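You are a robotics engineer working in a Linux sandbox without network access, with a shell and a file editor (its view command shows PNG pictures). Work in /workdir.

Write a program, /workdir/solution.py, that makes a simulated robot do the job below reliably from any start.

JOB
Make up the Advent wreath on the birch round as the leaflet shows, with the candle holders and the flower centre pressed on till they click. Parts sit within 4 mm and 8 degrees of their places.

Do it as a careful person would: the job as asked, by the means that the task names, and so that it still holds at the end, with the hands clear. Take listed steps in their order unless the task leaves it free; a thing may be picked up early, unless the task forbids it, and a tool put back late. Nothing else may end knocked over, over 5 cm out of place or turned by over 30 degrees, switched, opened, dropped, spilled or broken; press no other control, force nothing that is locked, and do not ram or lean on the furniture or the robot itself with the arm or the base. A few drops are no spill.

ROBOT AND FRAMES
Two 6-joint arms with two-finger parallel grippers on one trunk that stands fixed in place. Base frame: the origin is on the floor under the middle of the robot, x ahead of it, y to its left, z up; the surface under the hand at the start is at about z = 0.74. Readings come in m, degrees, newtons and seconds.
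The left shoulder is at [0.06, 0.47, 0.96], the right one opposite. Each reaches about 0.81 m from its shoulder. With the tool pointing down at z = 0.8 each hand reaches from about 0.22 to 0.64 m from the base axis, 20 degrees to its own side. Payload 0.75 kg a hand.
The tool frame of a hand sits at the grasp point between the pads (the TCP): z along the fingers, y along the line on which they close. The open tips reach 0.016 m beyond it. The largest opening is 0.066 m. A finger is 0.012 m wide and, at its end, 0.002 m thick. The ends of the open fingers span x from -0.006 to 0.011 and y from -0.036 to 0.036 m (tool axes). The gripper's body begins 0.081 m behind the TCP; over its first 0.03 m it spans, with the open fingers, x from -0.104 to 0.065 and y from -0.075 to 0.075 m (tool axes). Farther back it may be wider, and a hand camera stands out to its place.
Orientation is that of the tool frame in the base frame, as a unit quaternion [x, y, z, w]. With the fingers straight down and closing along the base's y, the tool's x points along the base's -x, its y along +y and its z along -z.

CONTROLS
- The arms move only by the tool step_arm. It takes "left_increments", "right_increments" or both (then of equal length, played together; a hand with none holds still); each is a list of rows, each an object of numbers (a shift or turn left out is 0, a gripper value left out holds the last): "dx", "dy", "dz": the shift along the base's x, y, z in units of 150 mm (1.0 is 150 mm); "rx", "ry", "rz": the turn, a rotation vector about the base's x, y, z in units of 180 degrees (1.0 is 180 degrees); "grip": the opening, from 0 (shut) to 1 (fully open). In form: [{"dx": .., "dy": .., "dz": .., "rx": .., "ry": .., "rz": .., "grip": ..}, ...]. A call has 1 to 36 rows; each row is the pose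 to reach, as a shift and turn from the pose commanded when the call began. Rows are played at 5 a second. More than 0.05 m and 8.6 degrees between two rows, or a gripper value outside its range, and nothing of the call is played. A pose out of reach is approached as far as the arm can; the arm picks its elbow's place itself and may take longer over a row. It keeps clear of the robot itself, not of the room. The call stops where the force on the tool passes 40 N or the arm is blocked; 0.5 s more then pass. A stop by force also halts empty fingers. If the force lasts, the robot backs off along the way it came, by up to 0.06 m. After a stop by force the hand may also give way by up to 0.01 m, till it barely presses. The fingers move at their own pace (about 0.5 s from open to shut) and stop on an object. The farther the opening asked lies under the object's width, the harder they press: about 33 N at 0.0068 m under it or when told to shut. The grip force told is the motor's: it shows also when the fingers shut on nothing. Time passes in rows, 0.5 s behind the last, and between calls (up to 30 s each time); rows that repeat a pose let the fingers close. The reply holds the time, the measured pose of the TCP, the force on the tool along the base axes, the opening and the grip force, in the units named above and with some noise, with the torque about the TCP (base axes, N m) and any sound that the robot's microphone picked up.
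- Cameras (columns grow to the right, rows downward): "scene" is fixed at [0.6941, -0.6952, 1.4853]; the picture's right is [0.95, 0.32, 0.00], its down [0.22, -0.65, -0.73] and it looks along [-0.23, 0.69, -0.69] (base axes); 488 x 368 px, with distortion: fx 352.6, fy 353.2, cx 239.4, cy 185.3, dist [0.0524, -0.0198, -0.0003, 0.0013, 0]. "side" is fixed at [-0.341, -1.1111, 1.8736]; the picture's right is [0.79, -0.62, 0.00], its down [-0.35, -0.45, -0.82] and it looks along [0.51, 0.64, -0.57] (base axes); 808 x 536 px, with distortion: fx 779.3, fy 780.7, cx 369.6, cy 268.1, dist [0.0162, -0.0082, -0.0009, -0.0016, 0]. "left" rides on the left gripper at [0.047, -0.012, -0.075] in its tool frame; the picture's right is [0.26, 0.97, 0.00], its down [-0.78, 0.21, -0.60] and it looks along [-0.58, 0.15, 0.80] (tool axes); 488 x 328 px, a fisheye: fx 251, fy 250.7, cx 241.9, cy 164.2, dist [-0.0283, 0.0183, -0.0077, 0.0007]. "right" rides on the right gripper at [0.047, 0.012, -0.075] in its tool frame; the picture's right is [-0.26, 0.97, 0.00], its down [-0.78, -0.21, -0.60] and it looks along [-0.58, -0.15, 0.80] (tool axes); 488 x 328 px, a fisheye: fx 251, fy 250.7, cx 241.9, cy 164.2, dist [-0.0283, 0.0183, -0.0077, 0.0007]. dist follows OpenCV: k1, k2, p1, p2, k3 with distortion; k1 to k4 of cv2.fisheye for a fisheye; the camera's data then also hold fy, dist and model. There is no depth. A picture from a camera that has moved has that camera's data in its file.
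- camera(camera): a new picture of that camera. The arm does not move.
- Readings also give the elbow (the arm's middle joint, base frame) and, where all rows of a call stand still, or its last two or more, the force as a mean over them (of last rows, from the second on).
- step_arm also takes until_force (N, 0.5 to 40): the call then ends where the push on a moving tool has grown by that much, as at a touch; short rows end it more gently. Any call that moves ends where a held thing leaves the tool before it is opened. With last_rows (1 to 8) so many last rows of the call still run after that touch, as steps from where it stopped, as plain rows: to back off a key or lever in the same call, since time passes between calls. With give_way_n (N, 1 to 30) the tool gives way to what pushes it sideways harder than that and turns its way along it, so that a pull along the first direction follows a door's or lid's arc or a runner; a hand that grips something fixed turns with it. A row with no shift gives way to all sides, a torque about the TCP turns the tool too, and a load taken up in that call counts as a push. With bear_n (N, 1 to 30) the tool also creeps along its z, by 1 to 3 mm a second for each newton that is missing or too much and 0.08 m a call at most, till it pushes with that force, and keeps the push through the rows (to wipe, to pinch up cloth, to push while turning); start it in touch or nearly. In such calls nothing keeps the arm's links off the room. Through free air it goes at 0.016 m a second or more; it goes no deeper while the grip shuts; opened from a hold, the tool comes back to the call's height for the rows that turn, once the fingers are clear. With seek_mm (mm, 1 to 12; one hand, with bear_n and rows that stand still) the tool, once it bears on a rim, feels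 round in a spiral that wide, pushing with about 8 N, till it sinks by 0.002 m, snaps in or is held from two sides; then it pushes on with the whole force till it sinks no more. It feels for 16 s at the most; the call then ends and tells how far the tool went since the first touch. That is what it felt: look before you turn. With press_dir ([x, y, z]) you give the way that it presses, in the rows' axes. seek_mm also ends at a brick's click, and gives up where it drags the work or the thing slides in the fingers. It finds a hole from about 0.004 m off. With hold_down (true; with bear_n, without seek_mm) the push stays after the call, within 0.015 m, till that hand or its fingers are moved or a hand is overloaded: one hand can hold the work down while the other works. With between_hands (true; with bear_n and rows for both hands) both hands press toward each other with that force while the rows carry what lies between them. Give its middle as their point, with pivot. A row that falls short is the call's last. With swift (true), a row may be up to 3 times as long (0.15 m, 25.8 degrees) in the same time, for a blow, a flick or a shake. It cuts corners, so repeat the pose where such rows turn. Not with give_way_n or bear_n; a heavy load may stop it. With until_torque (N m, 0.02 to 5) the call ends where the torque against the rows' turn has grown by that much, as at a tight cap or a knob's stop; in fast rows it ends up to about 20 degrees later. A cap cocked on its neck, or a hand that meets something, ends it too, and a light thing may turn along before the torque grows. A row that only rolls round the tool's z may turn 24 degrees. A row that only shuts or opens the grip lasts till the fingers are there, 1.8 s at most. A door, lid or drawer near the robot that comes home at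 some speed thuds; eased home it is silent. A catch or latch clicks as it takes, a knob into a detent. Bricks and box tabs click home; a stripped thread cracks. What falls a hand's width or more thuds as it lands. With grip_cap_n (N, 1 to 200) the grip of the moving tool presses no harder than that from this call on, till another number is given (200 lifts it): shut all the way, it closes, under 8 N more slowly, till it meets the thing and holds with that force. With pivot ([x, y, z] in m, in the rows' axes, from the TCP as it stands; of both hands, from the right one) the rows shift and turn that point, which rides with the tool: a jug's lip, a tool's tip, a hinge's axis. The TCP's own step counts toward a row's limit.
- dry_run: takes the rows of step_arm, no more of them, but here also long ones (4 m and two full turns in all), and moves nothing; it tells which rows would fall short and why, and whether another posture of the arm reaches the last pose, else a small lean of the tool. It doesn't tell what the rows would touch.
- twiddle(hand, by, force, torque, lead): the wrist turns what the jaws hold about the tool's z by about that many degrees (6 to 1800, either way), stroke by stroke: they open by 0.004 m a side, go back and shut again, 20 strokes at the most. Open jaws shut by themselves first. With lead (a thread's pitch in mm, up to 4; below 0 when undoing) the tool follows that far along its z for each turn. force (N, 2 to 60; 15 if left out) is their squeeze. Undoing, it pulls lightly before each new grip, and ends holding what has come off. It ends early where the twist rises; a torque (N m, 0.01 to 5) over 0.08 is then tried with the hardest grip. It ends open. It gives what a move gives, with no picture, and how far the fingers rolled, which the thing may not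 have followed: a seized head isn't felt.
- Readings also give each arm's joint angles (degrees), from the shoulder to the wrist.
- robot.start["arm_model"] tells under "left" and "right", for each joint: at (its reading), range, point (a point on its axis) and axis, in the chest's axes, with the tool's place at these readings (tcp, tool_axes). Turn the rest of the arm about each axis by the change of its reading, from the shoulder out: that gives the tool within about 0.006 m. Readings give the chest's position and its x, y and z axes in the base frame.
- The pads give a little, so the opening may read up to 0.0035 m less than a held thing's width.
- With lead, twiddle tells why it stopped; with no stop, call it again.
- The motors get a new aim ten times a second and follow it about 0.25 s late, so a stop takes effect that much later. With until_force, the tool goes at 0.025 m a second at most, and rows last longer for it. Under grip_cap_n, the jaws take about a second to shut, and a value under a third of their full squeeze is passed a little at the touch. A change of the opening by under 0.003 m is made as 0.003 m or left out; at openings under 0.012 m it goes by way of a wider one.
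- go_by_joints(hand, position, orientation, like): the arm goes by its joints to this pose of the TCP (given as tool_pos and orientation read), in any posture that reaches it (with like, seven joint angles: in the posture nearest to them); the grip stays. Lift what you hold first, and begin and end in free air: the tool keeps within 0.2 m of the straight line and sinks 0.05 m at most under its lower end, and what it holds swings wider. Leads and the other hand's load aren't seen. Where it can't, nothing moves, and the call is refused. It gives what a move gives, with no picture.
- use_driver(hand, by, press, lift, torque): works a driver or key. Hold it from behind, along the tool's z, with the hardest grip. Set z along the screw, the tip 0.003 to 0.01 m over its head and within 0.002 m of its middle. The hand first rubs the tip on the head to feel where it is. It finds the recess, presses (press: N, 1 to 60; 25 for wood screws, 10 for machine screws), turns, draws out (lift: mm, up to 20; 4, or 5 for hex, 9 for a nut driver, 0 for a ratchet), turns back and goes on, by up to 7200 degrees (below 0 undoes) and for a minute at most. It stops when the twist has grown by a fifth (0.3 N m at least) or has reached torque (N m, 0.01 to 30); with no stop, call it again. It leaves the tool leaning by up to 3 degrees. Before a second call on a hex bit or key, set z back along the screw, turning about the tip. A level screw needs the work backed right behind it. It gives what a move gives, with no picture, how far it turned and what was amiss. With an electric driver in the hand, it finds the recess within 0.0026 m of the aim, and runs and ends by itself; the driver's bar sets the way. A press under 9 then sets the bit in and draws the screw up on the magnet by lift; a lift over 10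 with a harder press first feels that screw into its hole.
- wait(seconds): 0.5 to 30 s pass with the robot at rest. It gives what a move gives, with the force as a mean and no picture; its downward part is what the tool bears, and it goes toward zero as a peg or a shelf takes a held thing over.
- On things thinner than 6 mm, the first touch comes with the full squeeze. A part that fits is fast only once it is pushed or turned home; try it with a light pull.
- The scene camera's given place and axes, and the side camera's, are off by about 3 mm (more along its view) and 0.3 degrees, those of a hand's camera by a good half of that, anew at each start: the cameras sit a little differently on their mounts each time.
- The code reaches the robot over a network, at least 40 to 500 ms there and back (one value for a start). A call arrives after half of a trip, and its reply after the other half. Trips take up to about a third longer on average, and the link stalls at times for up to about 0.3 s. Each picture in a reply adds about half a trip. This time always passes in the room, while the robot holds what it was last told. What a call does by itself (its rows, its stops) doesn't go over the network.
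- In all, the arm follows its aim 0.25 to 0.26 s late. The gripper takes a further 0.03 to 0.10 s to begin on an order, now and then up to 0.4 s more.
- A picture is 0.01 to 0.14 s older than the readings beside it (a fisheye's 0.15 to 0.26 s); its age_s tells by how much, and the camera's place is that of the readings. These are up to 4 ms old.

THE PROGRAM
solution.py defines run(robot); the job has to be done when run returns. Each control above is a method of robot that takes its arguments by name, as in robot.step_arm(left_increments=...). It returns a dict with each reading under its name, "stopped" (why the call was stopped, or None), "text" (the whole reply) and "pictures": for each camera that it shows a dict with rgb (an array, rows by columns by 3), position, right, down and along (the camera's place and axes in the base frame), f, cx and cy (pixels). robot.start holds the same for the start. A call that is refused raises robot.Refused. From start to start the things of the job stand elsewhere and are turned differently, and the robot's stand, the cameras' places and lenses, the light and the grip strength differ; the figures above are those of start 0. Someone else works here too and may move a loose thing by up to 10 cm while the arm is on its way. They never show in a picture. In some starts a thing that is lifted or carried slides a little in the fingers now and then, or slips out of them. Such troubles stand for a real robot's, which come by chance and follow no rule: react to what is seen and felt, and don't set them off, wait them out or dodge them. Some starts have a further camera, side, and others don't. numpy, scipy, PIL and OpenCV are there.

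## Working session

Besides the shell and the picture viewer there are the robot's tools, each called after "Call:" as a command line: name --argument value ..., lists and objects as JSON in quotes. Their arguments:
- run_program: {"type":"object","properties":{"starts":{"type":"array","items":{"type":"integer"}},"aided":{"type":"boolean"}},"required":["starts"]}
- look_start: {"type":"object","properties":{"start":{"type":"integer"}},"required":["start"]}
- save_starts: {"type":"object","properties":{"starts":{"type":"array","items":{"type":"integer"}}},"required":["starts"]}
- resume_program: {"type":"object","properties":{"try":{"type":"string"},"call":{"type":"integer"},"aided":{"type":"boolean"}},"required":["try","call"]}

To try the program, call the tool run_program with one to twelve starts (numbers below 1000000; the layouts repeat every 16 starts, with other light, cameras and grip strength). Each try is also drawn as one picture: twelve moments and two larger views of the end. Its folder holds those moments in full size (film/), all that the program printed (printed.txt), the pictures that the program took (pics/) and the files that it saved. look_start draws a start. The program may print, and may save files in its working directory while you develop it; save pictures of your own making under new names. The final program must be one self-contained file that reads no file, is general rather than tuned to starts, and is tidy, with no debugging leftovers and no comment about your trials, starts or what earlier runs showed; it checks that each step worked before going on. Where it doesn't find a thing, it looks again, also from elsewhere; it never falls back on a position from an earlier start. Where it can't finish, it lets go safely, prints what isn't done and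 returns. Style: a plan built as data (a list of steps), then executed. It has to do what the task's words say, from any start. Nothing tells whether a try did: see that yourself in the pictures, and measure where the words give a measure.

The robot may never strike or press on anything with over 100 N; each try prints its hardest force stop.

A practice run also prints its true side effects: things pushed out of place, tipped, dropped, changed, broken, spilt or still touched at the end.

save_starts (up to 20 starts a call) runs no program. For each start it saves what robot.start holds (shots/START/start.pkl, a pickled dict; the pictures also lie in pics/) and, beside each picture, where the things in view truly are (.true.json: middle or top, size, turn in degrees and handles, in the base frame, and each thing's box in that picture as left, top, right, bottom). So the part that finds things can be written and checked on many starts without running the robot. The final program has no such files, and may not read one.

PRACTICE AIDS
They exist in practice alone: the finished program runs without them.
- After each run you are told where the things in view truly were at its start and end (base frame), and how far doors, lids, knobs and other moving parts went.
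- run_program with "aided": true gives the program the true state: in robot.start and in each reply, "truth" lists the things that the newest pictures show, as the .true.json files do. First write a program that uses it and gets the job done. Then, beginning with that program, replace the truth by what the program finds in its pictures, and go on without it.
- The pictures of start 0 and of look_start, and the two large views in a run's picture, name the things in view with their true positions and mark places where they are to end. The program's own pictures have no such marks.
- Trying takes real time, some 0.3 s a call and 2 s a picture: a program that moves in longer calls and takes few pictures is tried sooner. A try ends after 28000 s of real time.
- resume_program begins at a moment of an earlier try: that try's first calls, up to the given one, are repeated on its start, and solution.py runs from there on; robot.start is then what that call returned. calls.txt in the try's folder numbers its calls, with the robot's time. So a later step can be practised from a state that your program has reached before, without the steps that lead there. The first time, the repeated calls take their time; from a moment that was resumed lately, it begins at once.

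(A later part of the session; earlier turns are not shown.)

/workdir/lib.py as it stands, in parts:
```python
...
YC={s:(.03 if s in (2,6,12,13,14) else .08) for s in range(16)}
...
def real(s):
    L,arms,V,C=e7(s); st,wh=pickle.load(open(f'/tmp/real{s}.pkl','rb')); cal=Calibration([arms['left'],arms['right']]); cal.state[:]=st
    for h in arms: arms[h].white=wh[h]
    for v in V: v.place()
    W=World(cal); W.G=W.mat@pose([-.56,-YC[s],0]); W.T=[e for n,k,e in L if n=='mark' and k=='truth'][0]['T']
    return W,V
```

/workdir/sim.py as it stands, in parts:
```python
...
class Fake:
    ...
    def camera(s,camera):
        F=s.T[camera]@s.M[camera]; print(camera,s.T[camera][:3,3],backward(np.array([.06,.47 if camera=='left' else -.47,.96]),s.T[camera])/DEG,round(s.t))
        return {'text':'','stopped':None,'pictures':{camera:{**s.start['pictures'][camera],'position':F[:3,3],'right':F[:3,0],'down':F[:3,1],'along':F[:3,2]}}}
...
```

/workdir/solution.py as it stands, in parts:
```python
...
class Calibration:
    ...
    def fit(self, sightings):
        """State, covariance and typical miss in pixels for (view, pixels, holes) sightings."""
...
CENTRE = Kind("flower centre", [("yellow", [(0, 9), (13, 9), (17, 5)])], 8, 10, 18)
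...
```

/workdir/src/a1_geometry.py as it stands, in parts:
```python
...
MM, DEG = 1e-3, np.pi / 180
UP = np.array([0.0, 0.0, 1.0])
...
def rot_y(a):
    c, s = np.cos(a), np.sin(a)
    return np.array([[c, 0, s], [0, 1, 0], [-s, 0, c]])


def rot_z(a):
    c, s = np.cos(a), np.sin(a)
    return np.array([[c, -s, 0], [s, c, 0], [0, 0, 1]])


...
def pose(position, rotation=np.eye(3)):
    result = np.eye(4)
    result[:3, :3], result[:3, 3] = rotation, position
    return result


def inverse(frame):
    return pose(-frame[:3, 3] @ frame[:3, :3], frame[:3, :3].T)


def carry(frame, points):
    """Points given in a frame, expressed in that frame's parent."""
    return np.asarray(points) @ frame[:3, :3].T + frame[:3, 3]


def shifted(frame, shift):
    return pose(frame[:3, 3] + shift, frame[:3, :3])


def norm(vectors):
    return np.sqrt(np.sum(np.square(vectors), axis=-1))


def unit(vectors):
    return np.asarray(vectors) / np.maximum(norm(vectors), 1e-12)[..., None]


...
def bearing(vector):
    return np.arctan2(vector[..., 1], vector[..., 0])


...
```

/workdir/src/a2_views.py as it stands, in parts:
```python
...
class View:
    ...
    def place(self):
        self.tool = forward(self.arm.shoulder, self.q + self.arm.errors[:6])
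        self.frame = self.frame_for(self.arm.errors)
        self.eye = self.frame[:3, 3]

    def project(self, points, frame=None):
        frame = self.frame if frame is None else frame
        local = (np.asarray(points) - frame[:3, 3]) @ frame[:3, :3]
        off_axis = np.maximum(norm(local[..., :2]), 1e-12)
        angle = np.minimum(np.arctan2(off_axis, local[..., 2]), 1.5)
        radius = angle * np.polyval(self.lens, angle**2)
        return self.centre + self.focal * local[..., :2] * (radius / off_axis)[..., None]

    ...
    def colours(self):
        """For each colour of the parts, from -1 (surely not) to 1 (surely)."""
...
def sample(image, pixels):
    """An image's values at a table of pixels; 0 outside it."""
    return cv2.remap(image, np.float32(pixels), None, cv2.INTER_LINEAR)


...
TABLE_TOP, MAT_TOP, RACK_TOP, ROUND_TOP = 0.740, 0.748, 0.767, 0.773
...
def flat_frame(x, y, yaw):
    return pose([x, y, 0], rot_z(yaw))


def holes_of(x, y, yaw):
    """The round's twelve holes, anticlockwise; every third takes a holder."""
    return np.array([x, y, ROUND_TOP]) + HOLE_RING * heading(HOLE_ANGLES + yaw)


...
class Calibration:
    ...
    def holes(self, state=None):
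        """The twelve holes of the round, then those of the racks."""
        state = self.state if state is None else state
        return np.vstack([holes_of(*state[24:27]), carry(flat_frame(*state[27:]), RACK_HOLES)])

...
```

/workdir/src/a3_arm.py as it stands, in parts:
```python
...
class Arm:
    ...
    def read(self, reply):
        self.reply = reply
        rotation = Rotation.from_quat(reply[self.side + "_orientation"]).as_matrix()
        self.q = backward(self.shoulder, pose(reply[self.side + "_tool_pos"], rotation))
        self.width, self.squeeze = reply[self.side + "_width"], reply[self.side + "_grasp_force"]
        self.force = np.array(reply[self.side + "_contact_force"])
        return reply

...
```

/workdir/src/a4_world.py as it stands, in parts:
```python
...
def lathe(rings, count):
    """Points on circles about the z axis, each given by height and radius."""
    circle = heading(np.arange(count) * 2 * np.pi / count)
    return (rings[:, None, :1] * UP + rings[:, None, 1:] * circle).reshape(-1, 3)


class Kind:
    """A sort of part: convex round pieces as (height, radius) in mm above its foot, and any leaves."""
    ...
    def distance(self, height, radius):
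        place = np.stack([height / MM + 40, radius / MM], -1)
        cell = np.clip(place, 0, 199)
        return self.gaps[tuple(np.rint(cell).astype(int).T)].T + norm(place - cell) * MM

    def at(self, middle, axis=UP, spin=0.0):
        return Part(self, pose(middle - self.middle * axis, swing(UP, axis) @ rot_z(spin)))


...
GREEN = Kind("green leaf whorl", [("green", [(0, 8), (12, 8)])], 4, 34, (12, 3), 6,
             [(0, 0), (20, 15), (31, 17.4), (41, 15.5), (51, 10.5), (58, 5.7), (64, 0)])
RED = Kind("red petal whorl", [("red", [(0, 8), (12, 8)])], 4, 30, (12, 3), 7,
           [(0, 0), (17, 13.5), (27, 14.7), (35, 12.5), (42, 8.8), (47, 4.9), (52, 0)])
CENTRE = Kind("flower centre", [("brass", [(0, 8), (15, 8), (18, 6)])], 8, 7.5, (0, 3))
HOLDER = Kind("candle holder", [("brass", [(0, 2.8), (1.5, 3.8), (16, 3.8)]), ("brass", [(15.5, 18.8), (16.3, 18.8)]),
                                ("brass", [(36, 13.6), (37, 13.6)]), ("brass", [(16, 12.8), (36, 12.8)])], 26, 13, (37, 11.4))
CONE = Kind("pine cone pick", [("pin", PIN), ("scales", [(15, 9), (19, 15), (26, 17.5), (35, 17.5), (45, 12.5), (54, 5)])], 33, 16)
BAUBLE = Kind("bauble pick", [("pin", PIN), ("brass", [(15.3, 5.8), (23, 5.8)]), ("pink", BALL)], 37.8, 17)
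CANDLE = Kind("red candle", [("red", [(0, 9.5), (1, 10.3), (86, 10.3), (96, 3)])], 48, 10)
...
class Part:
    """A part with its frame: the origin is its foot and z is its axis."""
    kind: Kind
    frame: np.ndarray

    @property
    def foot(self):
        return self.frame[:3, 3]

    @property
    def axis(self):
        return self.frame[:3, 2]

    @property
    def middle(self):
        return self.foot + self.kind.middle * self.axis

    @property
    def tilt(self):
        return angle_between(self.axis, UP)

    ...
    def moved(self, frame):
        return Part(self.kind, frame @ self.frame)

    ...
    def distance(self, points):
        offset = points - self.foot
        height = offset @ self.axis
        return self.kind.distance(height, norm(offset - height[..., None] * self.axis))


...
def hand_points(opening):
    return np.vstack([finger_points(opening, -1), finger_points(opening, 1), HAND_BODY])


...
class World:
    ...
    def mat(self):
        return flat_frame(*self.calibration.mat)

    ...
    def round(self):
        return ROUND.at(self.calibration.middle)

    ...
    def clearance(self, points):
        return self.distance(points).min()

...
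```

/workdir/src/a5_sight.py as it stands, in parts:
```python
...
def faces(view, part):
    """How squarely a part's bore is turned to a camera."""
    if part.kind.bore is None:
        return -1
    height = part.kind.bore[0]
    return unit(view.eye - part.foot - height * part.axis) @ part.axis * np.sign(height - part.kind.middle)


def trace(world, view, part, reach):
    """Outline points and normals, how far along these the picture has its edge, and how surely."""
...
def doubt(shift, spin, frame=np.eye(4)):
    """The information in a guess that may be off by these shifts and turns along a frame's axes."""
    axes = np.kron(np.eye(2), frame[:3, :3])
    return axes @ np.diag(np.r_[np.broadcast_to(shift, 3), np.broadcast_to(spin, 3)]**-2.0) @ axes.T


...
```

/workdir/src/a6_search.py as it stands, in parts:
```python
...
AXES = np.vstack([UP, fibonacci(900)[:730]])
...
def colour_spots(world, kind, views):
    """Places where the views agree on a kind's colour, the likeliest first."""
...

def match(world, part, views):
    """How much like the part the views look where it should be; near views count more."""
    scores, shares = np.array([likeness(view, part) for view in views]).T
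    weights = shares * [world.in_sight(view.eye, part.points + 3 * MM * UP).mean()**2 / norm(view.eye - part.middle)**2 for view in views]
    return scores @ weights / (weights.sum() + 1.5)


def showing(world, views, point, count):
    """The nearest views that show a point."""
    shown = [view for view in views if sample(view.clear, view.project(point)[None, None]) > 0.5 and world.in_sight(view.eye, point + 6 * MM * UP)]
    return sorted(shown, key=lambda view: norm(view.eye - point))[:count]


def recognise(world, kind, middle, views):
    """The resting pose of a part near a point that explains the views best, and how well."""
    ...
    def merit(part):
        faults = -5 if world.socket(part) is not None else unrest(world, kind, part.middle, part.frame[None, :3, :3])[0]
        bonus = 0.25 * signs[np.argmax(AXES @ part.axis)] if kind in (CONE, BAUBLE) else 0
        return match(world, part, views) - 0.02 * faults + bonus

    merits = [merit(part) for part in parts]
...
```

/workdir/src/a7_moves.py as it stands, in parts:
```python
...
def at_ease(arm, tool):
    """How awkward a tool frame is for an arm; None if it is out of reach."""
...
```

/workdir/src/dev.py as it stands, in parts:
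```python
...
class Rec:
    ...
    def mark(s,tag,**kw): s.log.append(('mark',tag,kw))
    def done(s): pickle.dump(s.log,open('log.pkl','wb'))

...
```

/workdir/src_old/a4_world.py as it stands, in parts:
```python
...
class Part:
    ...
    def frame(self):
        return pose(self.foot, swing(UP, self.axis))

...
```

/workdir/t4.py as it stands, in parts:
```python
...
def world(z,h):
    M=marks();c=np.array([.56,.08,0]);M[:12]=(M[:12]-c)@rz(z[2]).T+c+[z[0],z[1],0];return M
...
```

View /workdir/v/centre.png

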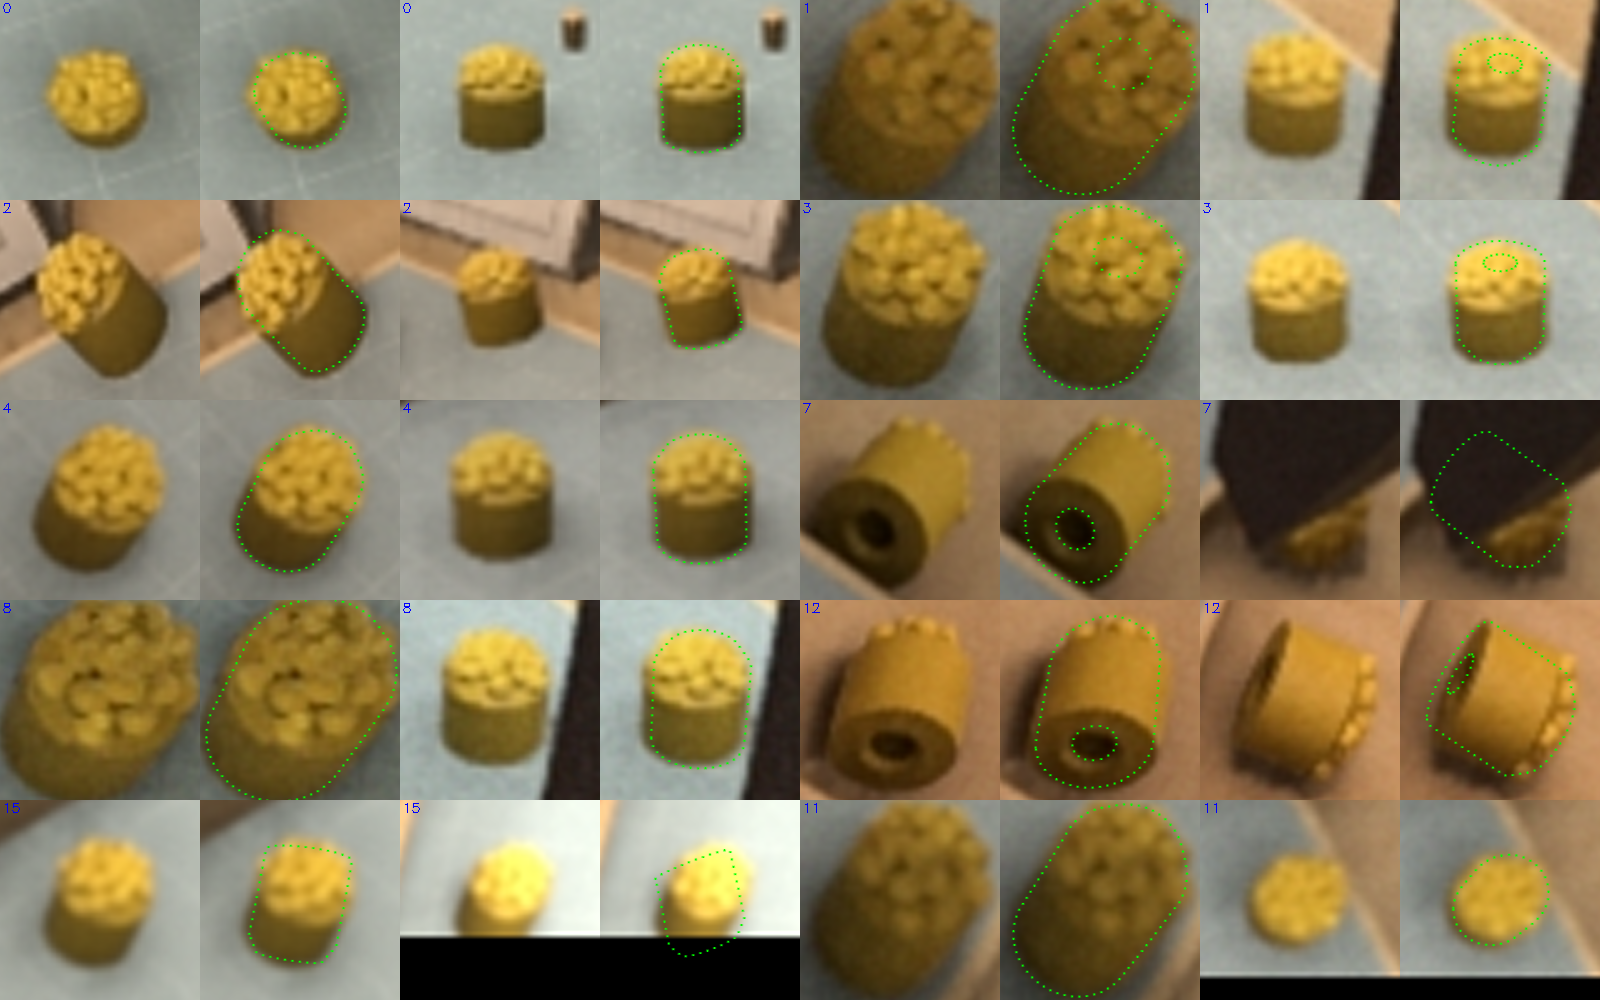

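```bash
cd /workdir && cat > t42.py <<'E'
from lib import *
D=[]
for s in (0,1,2,3,4,7,8,12,11):
    W,V=real(s); S=[v for v in V if v.arm.side=='right' and (v.mark is None or v.mark[0] in('survey','close'))]
    for sp in colour_spots(W,CENTRE,S):
        if sp[1]<YC[s]-.15: break
    vs=showing(W,S,sp,4); p,m=recognise(W,CENTRE,sp,vs); D.append((W,vs,p.middle,p.axis if 80<p.tilt/DEG<120 else UP))
def cost(x):
    r,h,r2,h2,r3,h3=x; K=Kind('c',[('brass',[(0,r),(h,r),(h2,r2),(h3,r3)])],7,8,(0,3.2)); e=[];zs=[]
    for W,vs,m,a in D:
        p=fit(W,K.at(m,a),vs,doubt(.01,.01 if a is UP else .3),(6,3,2,2))
        for v in vs:
            f=trace(W,v,p,2); e.append(np.c_[f[:,5]*norm(v.eye-m)/251/MM,f[:,6]])
        zs.append(p.foot[2]/MM)
    e=np.vstack(e); return np.sum(np.minimum(e[:,0]**2,1)*e[:,1])/e[:,1].sum(),zs
x=np.array([9,12,8.5,14.3,4.5,16.3]); best=cost(x)[0]
for it in range(2):
    for i in range(6):
        for d in (.5,-.5) if it==0 else (.25,-.25):
            while True:
                y=x.copy(); y[i]+=d*(2 if i in(1,4) else 1); c=cost(y)[0]
                if c<best-1e-4: best,x=c,y
                else: break
    print(x,best**.5,np.round(cost(x)[1],1))
E
python t42.py
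```

```text
[ 8.5 13.   8.  14.3  4.5 16.8] 0.5668719539735305 [747.2 748.4 744.1 750.3 748.3 747.5 747.7 747.9 747.6]
[ 8.5 12.5  8.  13.8  4.5 16.8] 0.5587990879233091 [747.4 748.4 744.3 750.7 748.6 747.3 747.9 748.1 748. ]
```

```bash
cd /workdir && python - <<'E'
p='src/a4_world.py'; s=open(p).read()
s=s.replace('[("brass", [(0, 8), (15, 8), (18, 6)])], 8, 7.5, (0, 3))','[("brass", [(0, 8.7), (12.5, 8.7), (14.2, 7.8), (16.6, 4.5)])], 8, 8, (0, 3.3))')
s=s.replace('''    @property
    def parts(self):
        return self.loose + [part.moved(flat_frame(*self.calibration.spot)) for part in self.placed]
''','''    @property
    def wreath(self):
        return flat_frame(*self.calibration.spot)

    @property
    def parts(self):
        return self.loose + [part.moved(self.wreath) for part in self.placed]
''')
open(p,'w').write(s)
p='src/a6_search.py'; s=open(p).read()
s=s.replace('''def match(world''','''def bore_sign(view, part):
    """How much a view speaks for the bore of the flower centre being at this end."""
    inner, outer = (sample(view.colours["bore"], view.project(carry(part.frame, lathe(np.array([[0, radius]]), 12)))[None]).mean()
                    for radius in (1.3 * MM, 6.5 * MM))
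    shown = sample(view.clear, view.project(part.foot)[None, None])[0, 0]
    return np.clip(inner - outer - 0.7, -1, 1) * np.clip(3 * faces(view, part) - 0.6, 0, 1) * shown


def match(world''')
s=s.replace('''        bonus = 0.25 * signs[np.argmax(AXES @ part.axis)] if kind in (CONE, BAUBLE) else 0
        return match(world, part, views) - 0.02 * faults + bonus
''','''        bonus = signs[np.argmax(AXES @ part.axis)] if kind in (CONE, BAUBLE) else 0
        bonus += sum(bore_sign(view, part) for view in views) if kind is CENTRE else 0
        return match(world, part, views) - 0.02 * faults + 0.25 * np.clip(bonus, -1, 1.5) - 0.03 * part.tilt
''')
open(p,'w').write(s)
E
cat > src/a8_grips.py <<'E'


# ---------------------------------------------------------------- planning

STEM_TOP, HOLDER_FOOT = 0.805, ROUND_TOP - 0.0155
# The width in the fingers, and the height of either the pads' middle or the fingertips' lower corner.
GRIPS = {GREEN: (16, 5.2, "corner"), RED: (16, 5.2, "corner"), CENTRE: (17.4, 3.5, "corner"), HOLDER: (25.6, 19.5, "corner"),
         CONE: (35, 31, "pad"), BAUBLE: (33.4, 37.8, "pad"), CANDLE: (20.6, 70, "pad")}
LEANS = np.arange(-90, 91, 5) * DEG
TURNS = np.arange(0, 360, 10) * DEG


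@dataclass(frozen=True)
class Place:
    """Where a part belongs, in the frame of the round. It starts to go in at the height of the mouth."""
    kind: Kind
    hole: int | None
    foot: float
    mouth: float
    spin: float = 0.0
    clicks: bool = False

    @property
    def part(self):
        spot = np.zeros(2) if self.hole is None else holes_of(0, 0, 0)[self.hole, :2]
        return Part(self.kind, pose(np.r_[spot, self.foot], rot_z(self.spin)))


def width_of(kind):
    return GRIPS[kind][0] * MM


def gripped(kind, lean):
    """A part in the tool frame, its foot turned by lean from the fingers' way toward the camera."""
    _, height, by = GRIPS[kind]
    axis = -np.array([np.sin(lean), 0, np.cos(lean)])
    anchor = np.array([1.5, 0, 9 if kind is CANDLE else 6])
    if by == "corner":
        depth = 6 * np.sin(lean)**2
        anchor, height = np.array([1.5 + 5 * np.clip(3 * lean, -1, 1), 0, 16 - depth]), height + depth * np.cos(lean)
    return Part(kind, pose((anchor - height * axis) * MM, rot_y(np.pi + lean)))


def way_back(tool):
    """The direction in which open fingers come and go: up and back, in their own plane."""
    return unit(UP - tool[2, 1] * tool[:3, 1] - tool[:3, 2])


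def crowding(world, tool, opening):
    """A cost for the hand's nearness to things, there and on its way back; None if it would touch."""
    shape = hand_points(opening)
    needs = np.where(shape[:, 2] > 0, 1.5, np.where(shape[:, 2] > -70 * MM, 3.5, 7)) * MM
    cost = 0
    for back in (0, 0.015, 0.04):
        spare = world.distance(carry(shifted(tool, back * way_back(tool)), shape)) - needs
        if spare.min() < 0:
            return None
        cost += sum(np.exp(-spare[needs == need].min() / (5 * MM)) for need in set(needs))
    return cost


def handling(world, arm, tool, kind, lift=0.045):
    """The cost of taking or leaving a part with this tool frame, and the opening to use; None if it can't be done."""
    if tool[2, 2] > -0.25:
        return None
    efforts = [at_ease(arm, tool), at_ease(arm, shifted(tool, lift * UP))]
    if None in efforts:
        return None
    for extra, penalty in ((0.016, 0), (0.009, 1.5)):
        cost = crowding(world, tool, width_of(kind) + extra)
        if cost is not None:
            return cost + penalty + np.mean(efforts) + 8 * tool[2, 1]**2, width_of(kind) + extra
    return None


@dataclass
class Grasp:
    cost: float
    arm: Arm
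    lean: float
    tool: np.ndarray
    opening: float


def grasps(world, arm, part, leans=LEANS):
    """All ways for an arm to take a part."""
    found = []
    for lean in leans:
        from_part = inverse(gripped(part.kind, lean).frame)
        for roll in TURNS:
            tool = part.frame @ pose(np.zeros(3), rot_z(roll)) @ from_part
            result = handling(world, arm, tool, part.kind)
            if result:
                found.append(Grasp(result[0], arm, lean, tool, result[1]))
    return found


def placings(world, arm, place, held):
    """All ways to put a held part in its place: cost, tool frame and opening, the best first."""
    kind, target, found = place.kind, place.part.moved(world.wreath), []
    mouth = np.r_[target.foot[:2], place.mouth + 3 * MM]
    for spin in np.arange(kind.leaves) * 2 * np.pi / kind.leaves if kind.leaves else TURNS:
        tool = target.frame @ pose(np.zeros(3), rot_z(spin)) @ inverse(held.frame)
        result = handling(world, arm, tool, kind, place.mouth - place.foot + 0.015)
        if result:
            eye = carry(tool, arm.mount[:3, 3]) + (place.mouth - place.foot + 8 * MM) * UP
            blind = place.hole is not None and world.clearance(mouth + np.linspace(0.25, 0.9, 9)[:, None] * (eye - mouth)) < 3 * MM
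            askew = np.sin(bearing(tool[:3, 1]) - bearing(target.foot - arm.shoulder) - np.pi / 2)**2
            found.append((result[0] + 2 * blind + (6 if place.clicks else 0.7) * askew, tool, result[1]))
    return sorted(found, key=lambda option: option[0])
E
cat > t43.py <<'E'
from lib import *
import time
W,V=real(0); A={v.arm.side:v.arm for v in V}
for a in A.values(): a.errors[:]=0
PL=[[Place(GREEN,None,ROUND_TOP,STEM_TOP)],[Place(RED,None,ROUND_TOP+.012,STEM_TOP,-90*DEG)],[Place(CENTRE,None,ROUND_TOP+.024,STEM_TOP,clicks=True)],
 [Place(HOLDER,h,HOLDER_FOOT,ROUND_TOP,clicks=True) for h in (0,3,6,9)],[Place(CONE,h,.758+.004,ROUND_TOP) for h in (1,4,7,10)],[Place(BAUBLE,h,.758+.004,ROUND_TOP) for h in (11,2,5,8)],[Place(CANDLE,h,HOLDER_FOOT+.018,HOLDER_FOOT+.037) for h in (0,3,6,9)]]
for yc,d in ((.08,(-.04,-.005)),(.03,(-.032,.025))):
    W.calibration.mat[:]=[.56,yc,0]; W.calibration.spot[:]=[.56+d[0],yc+d[1],0]; W.placed=[]; W.loose=[CANDLE.at(h+.033*UP) for h in W.calibration.holes()[24:]]
    print(yc,' '*22,' '.join('%4d'%l for l in range(10,75,5))); t0=time.time()
    for ps in PL:
        for p in ps:
            W.placed+=[q.part for q in ps if q is not p]
            if p.kind is CANDLE: W.loose=[]
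            for a in A.values():
                row=[]
                for l in range(10,75,5):
                    h=gripped(p.kind,l*DEG); o=sum((placings(W,a,p,Part(p.kind,h.frame@pose([0,0,0],rot_z(r)))) for r in (np.arange(5)*.2 if p.kind.leaves else [0])),[])
                    row.append('%4.1f'%min(x[0] for x in o) if o else '   -')
                if row.count('   -')<len(row): print('%-16s %4s %-5s'%(p.kind.name,p.hole,a.side),' '.join(row))
            W.placed=W.placed[:len(W.placed)-len(ps)+1]
        W.placed+=[q.part for q in ps]
    print(time.time()-t0)
E
python t43.py
```

```text
0.08                          10   15   20   25   30   35   40   45   50   55   60   65   70
green leaf whorl None left   0.9  0.9  0.9  0.9  0.8  1.1  1.3  1.5  1.8  2.3    -    -    -
green leaf whorl None right    -    -    -    -    -    -  1.0  0.9  1.2  1.7    -    -    -
red petal whorl  None left   0.5  0.5  0.5  0.5  0.4  0.7  0.9  1.1  1.3  1.5  1.8    -    -
red petal whorl  None right    -    -    -    -    -    -  0.5  0.5  0.7  1.1  1.4    -    -
flower centre    None left   0.3  0.3  0.3  0.3  0.3  0.7  1.5  2.1  2.5  2.5  2.6  3.0    -
flower centre    None right    -    -    -    -    -    -  0.4  0.4  1.2  1.6  2.1  2.4    -
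candle holder       0 left   1.5  0.7  0.7  0.7  0.7  1.1  1.9  2.7  3.0  3.4  4.4    -    -
candle holder       3 left   0.8  0.7  0.7  1.1  2.2  2.8  3.1  3.3  3.3  3.5  3.8  4.6  5.2
candle holder       3 right    -    -    -    -    -    -    -  1.1  1.8  2.4    -    -    -
candle holder       6 left   0.8  0.7  0.7  0.7  0.7  1.4  2.1  2.9  3.2  3.3  3.6  4.2  4.7
candle holder       6 right  0.9  0.7  0.7  0.7  0.9  1.5  2.1  2.9  3.2  3.2  3.5  3.9  4.5
candle holder       9 left     -    -    -    -    -    -    -  2.2  3.4    -    -    -    -
candle holder       9 right    -    -    -    -    -    -  1.4  1.4  3.2    -    -    -    -
pine cone pick      1 left   0.3  0.3  0.3  0.3  0.4  0.7  0.9  1.2  1.4  1.6  1.9    -    -
pine cone pick      4 left   0.7  0.7  0.8  0.9  1.0  1.1  1.3  1.4  1.6  1.7  1.7  1.8  1.9
pine cone pick      4 right    -    -    -  0.9  0.3  0.3  0.4  0.7  0.9  1.1  1.3  1.5  1.7
pine cone pick      7 left     -    -  0.9  0.3  0.4  0.4  0.6  1.0  1.4  1.9  5.1    -    -
pine cone pick      7 right  1.5  0.9  0.9  1.0  1.1  1.2  1.4  1.5  1.8  4.2    -    -    -
pine cone pick     10 left     -    -    -    -    -  0.9  0.6  0.9  2.3    -    -    -    -
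bauble pick        11 left     -    -    -  0.6  0.3  0.4  0.7  1.0  1.2  1.6  2.9    -    -
bauble pick         2 left   0.3  0.3  0.3  0.4  0.6  0.8  1.0  1.3  1.6  2.0  2.2  2.6    -
bauble pick         5 left   0.2  0.2  0.3  0.4  0.5  0.7  0.9  1.5  1.9  1.9  1.9  2.0  2.1
bauble pick         5 right    -  0.5  0.3  0.4  0.4  0.5  0.7  1.0  1.3  1.6  1.8  1.9  2.1
bauble pick         8 left     -    -    -    -  2.0  1.5  1.5  3.4  3.9    -    -    -    -
bauble pick         8 right    -    -  1.3  0.8  0.5  0.7  0.8  1.8  2.3    -    -    -    -
red candle          0 left     -  0.1  0.0  0.0  0.0  0.0  0.2  0.5  0.7  0.9  1.1  1.2  1.3
red candle          3 left   0.0  0.0  0.0  0.0  0.2  0.5  0.6  0.9  1.1  1.3  1.4  1.5  1.5
red candle          3 right    -    -    -    -    -    -    -  0.3  0.1  0.3  0.6  0.8  1.0
red candle          6 left   0.2  0.0  0.0  0.0  0.0  0.0  0.3  0.6  0.8  1.0  1.2  1.3  1.4
red candle          6 right  0.3  0.0  0.0  0.0  0.0  0.0  0.3  0.5  0.7  1.0  1.1  1.3  1.4
red candle          9 left     -    -    -    -    -  1.1  0.1  0.0  0.3  0.5  0.8  1.1  1.5
red candle          9 right    -    -    -    -    -    -  0.2  0.0  0.2  0.5  0.7  0.9  1.1
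22.62963032722473
0.03                          10   15   20   25   30   35   40   45   50   55   60   65   70
green leaf whorl None left   1.9  0.9  0.9  0.9  0.8  1.0  1.3  1.5  1.7  2.2    -    -    -
green leaf whorl None right    -    -    -    -    -  1.2  0.8  1.1  1.3  1.8    -    -    -
red petal whorl  None left   1.5  0.5  0.5  0.5  0.4  0.6  0.8  1.1  1.2  1.5  1.8    -    -
red petal whorl  None right    -    -    -    -    -  0.8  0.4  0.6  0.8  1.1  1.4    -    -
flower centre    None left   1.4  0.3  0.3  0.3  0.3  0.4  1.2  1.8  2.2  2.4  2.5  2.9    -
flower centre    None right    -    -    -    -    -  0.7  0.3  0.6  1.2  1.7  2.1  2.5    -
candle holder       0 left     -  1.4  0.7  0.7  0.8  0.9  1.6  2.5  2.8  3.2  4.3    -    -
candle holder       3 left   0.8  0.7  0.7  0.9  1.9  2.6  2.9  3.2  3.2  3.5  3.8  4.2  5.2
candle holder       3 right    -    -    -    -    -    -  1.1  1.0  1.7  2.7  3.1  3.7    -
candle holder       6 left   2.0  0.7  0.7  0.7  0.7  1.0  1.8  2.5  3.0  3.2  3.5  4.1  4.7
candle holder       6 right  0.8  0.7  0.7  0.7  0.7  1.6  2.3  2.8  3.1  3.3  3.4  3.9  4.5
candle holder       9 right    -    -    -    -    -  1.2  0.8  1.3  2.0  3.0  4.8    -    -
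pine cone pick      1 left   0.3  0.3  0.3  0.3  0.3  0.7  0.8  1.1  1.3  1.5  1.8  2.2  2.8
pine cone pick      4 left   0.6  0.7  0.8  0.9  1.0  1.1  1.2  1.4  1.5  1.6  1.7  1.8  1.9
pine cone pick      4 right    -    -  1.4  0.3  0.3  0.3  0.5  0.7  0.9  1.2  1.4  1.5  1.7
pine cone pick      7 left     -    -    -  1.2  0.4  0.4  0.6  0.8  1.3  1.8  5.0    -    -
pine cone pick      7 right  0.9  0.7  0.7  0.9  1.0  1.2  1.3  1.5  1.8  4.2    -    -    -
pine cone pick     10 left     -    -    -    -    -    -  1.2  0.8  1.9    -    -    -    -
bauble pick        11 left     -    -    -    -  0.7  0.3  0.7  0.9  1.4  2.8    -    -    -
bauble pick         2 left   0.3  0.3  0.3  0.4  0.5  0.8  1.0  1.3  1.5  2.0  2.1  2.4  3.1
bauble pick         5 left   0.2  0.2  0.3  0.4  0.5  0.7  0.9  1.4  1.8  1.9  1.9  2.0  2.0
bauble pick         5 right  0.8  0.3  0.3  0.4  0.5  0.6  0.8  1.0  1.3  1.7  1.8  2.0  2.2
bauble pick         8 right    -    -  0.6  0.4  0.5  0.6  0.7  1.5  2.2    -    -    -    -
red candle          0 left     -  1.2  0.1  0.0  0.0  0.0  0.1  0.4  0.6  0.8  1.0  1.2  1.3
red candle          3 left   0.0  0.0  0.0  0.0  0.1  0.4  0.6  0.8  1.0  1.2  1.4  1.4  1.5
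red candle          3 right    -    -    -    -    -    -  0.4  0.0  0.2  0.5  0.7  0.9  1.1
red candle          6 left     -  0.3  0.0  0.0  0.0  0.0  0.2  0.4  0.7  0.9  1.1  1.2  1.3
red candle          6 right  0.0  0.0  0.0  0.0  0.0  0.1  0.3  0.6  0.8  1.0  1.2  1.3  1.4
red candle          9 left     -    -    -    -    -    -    -  0.2  0.1  0.4  0.7  1.0  1.4
red candle          9 right    -    -    -    -    -  0.7  0.0  0.0  0.3  0.5  0.8  1.0  1.1
20.200263738632202
```

```bash
cd /workdir && ls runs/004_start0 && sed -i 's/for yc,d in .*/for yc,d in ((.03,(-.08,.03)),):/' t43.py && python t43.py | grep -v "whorl.*left\|cone.*right\|bauble.*right"; cat runs/004_start0/calls.txt | head -5
```

```text
calls.txt
film
film.png
log.pkl
pics
printed.txt
solution.py
0.03                          10   15   20   25   30   35   40   45   50   55   60   65   70
green leaf whorl None right    -    -    -  1.7  0.8  0.8  1.0  1.2  1.4  1.9    -    -    -
red petal whorl  None right    -    -    -  1.3  0.4  0.4  0.5  0.7  1.0  1.2  1.6    -    -
flower centre    None left   0.3  0.3  0.3  0.3  0.3  1.0  1.7  2.1  2.3  2.5  2.7  3.1    -
flower centre    None right    -    -    -  1.2  0.3  0.3  0.4  1.1  1.6  2.0  2.3  2.7    -
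candle holder       0 left   0.9  0.7  0.7  0.8  0.8  1.6  2.3  2.7  3.0  3.4  4.4    -    -
candle holder       3 left   0.8  0.7  0.7  1.5  2.4  3.0  3.2  3.3  3.4  3.6  4.0  4.9  5.5
candle holder       3 right    -    -    -    -    -  0.8  0.8  1.5  2.1  2.9  3.5  4.1  4.7
candle holder       6 left   0.9  0.7  0.7  0.7  0.8  1.6  2.3  2.7  3.0  3.3  3.8  4.3  4.9
candle holder       6 right  0.8  0.7  0.7  0.7  1.0  2.0  2.5  2.8  3.1  3.3  3.6  4.1  4.7
candle holder       9 left     -    -    -    -  1.3  1.2  2.2  2.5  3.7    -    -    -    -
candle holder       9 right    -    -    -  1.2  0.7  0.8  1.1  1.9  2.9  3.6  3.8  5.5    -
pine cone pick      1 left   0.3  0.3  0.3  0.3  0.6  0.9  1.0  1.3  1.5  1.6  1.9  2.7  3.5
pine cone pick      4 left   0.6  0.6  0.7  0.9  1.1  1.2  1.4  1.5  1.6  1.7  1.7  1.8  1.9
pine cone pick      7 left     -  1.2  0.3  0.3  0.4  0.5  0.7  1.0  1.5  2.0  4.8    -    -
pine cone pick     10 left     -    -    -  1.6  0.6  0.5  0.6  1.1  2.5    -    -    -    -
bauble pick        11 left     -  1.5  0.3  0.2  0.2  0.3  0.7  1.0  1.2  1.7  3.0    -    -
bauble pick         2 left   0.3  0.3  0.4  0.5  0.7  0.9  1.1  1.4  1.6  2.1  2.3  2.6  3.3
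bauble pick         5 left   0.2  0.2  0.2  0.3  0.5  0.7  0.9  1.8  1.9  1.9  2.0  2.0  2.1
bauble pick         8 left     -    -    -  1.7  1.0  0.9  1.5  3.2  4.0    -    -    -    -
red candle          0 left   0.0  0.0  0.0  0.0  0.0  0.1  0.4  0.5  0.8  1.0  1.2  1.3  1.4
red candle          3 left   0.0  0.0  0.0  0.0  0.3  0.5  0.7  0.9  1.2  1.3  1.4  1.5  1.6
red candle          3 right    -    -    -    -    -  0.1  0.0  0.1  0.3  0.6  0.8  1.0  1.1
red candle          6 left   0.0  0.0  0.0  0.0  0.0  0.1  0.4  0.5  0.8  1.0  1.2  1.3  1.4
red candle          6 right  0.0  0.0  0.0  0.0  0.0  0.2  0.4  0.6  0.9  1.1  1.2  1.4  1.4
red candle          9 left     -    -    -    -  0.9  0.0  0.0  0.1  0.5  0.6  0.9  1.2  1.7
red candle          9 right    -    -    -  0.8  0.0  0.0  0.0  0.2  0.5  0.7  0.9  1.1  1.2
26.85206365585327
1 2.2 s go_by_joints
2 8.0 s step_arm
3 8.2 s camera
4 9.6 s step_arm
5 9.8 s camera
```

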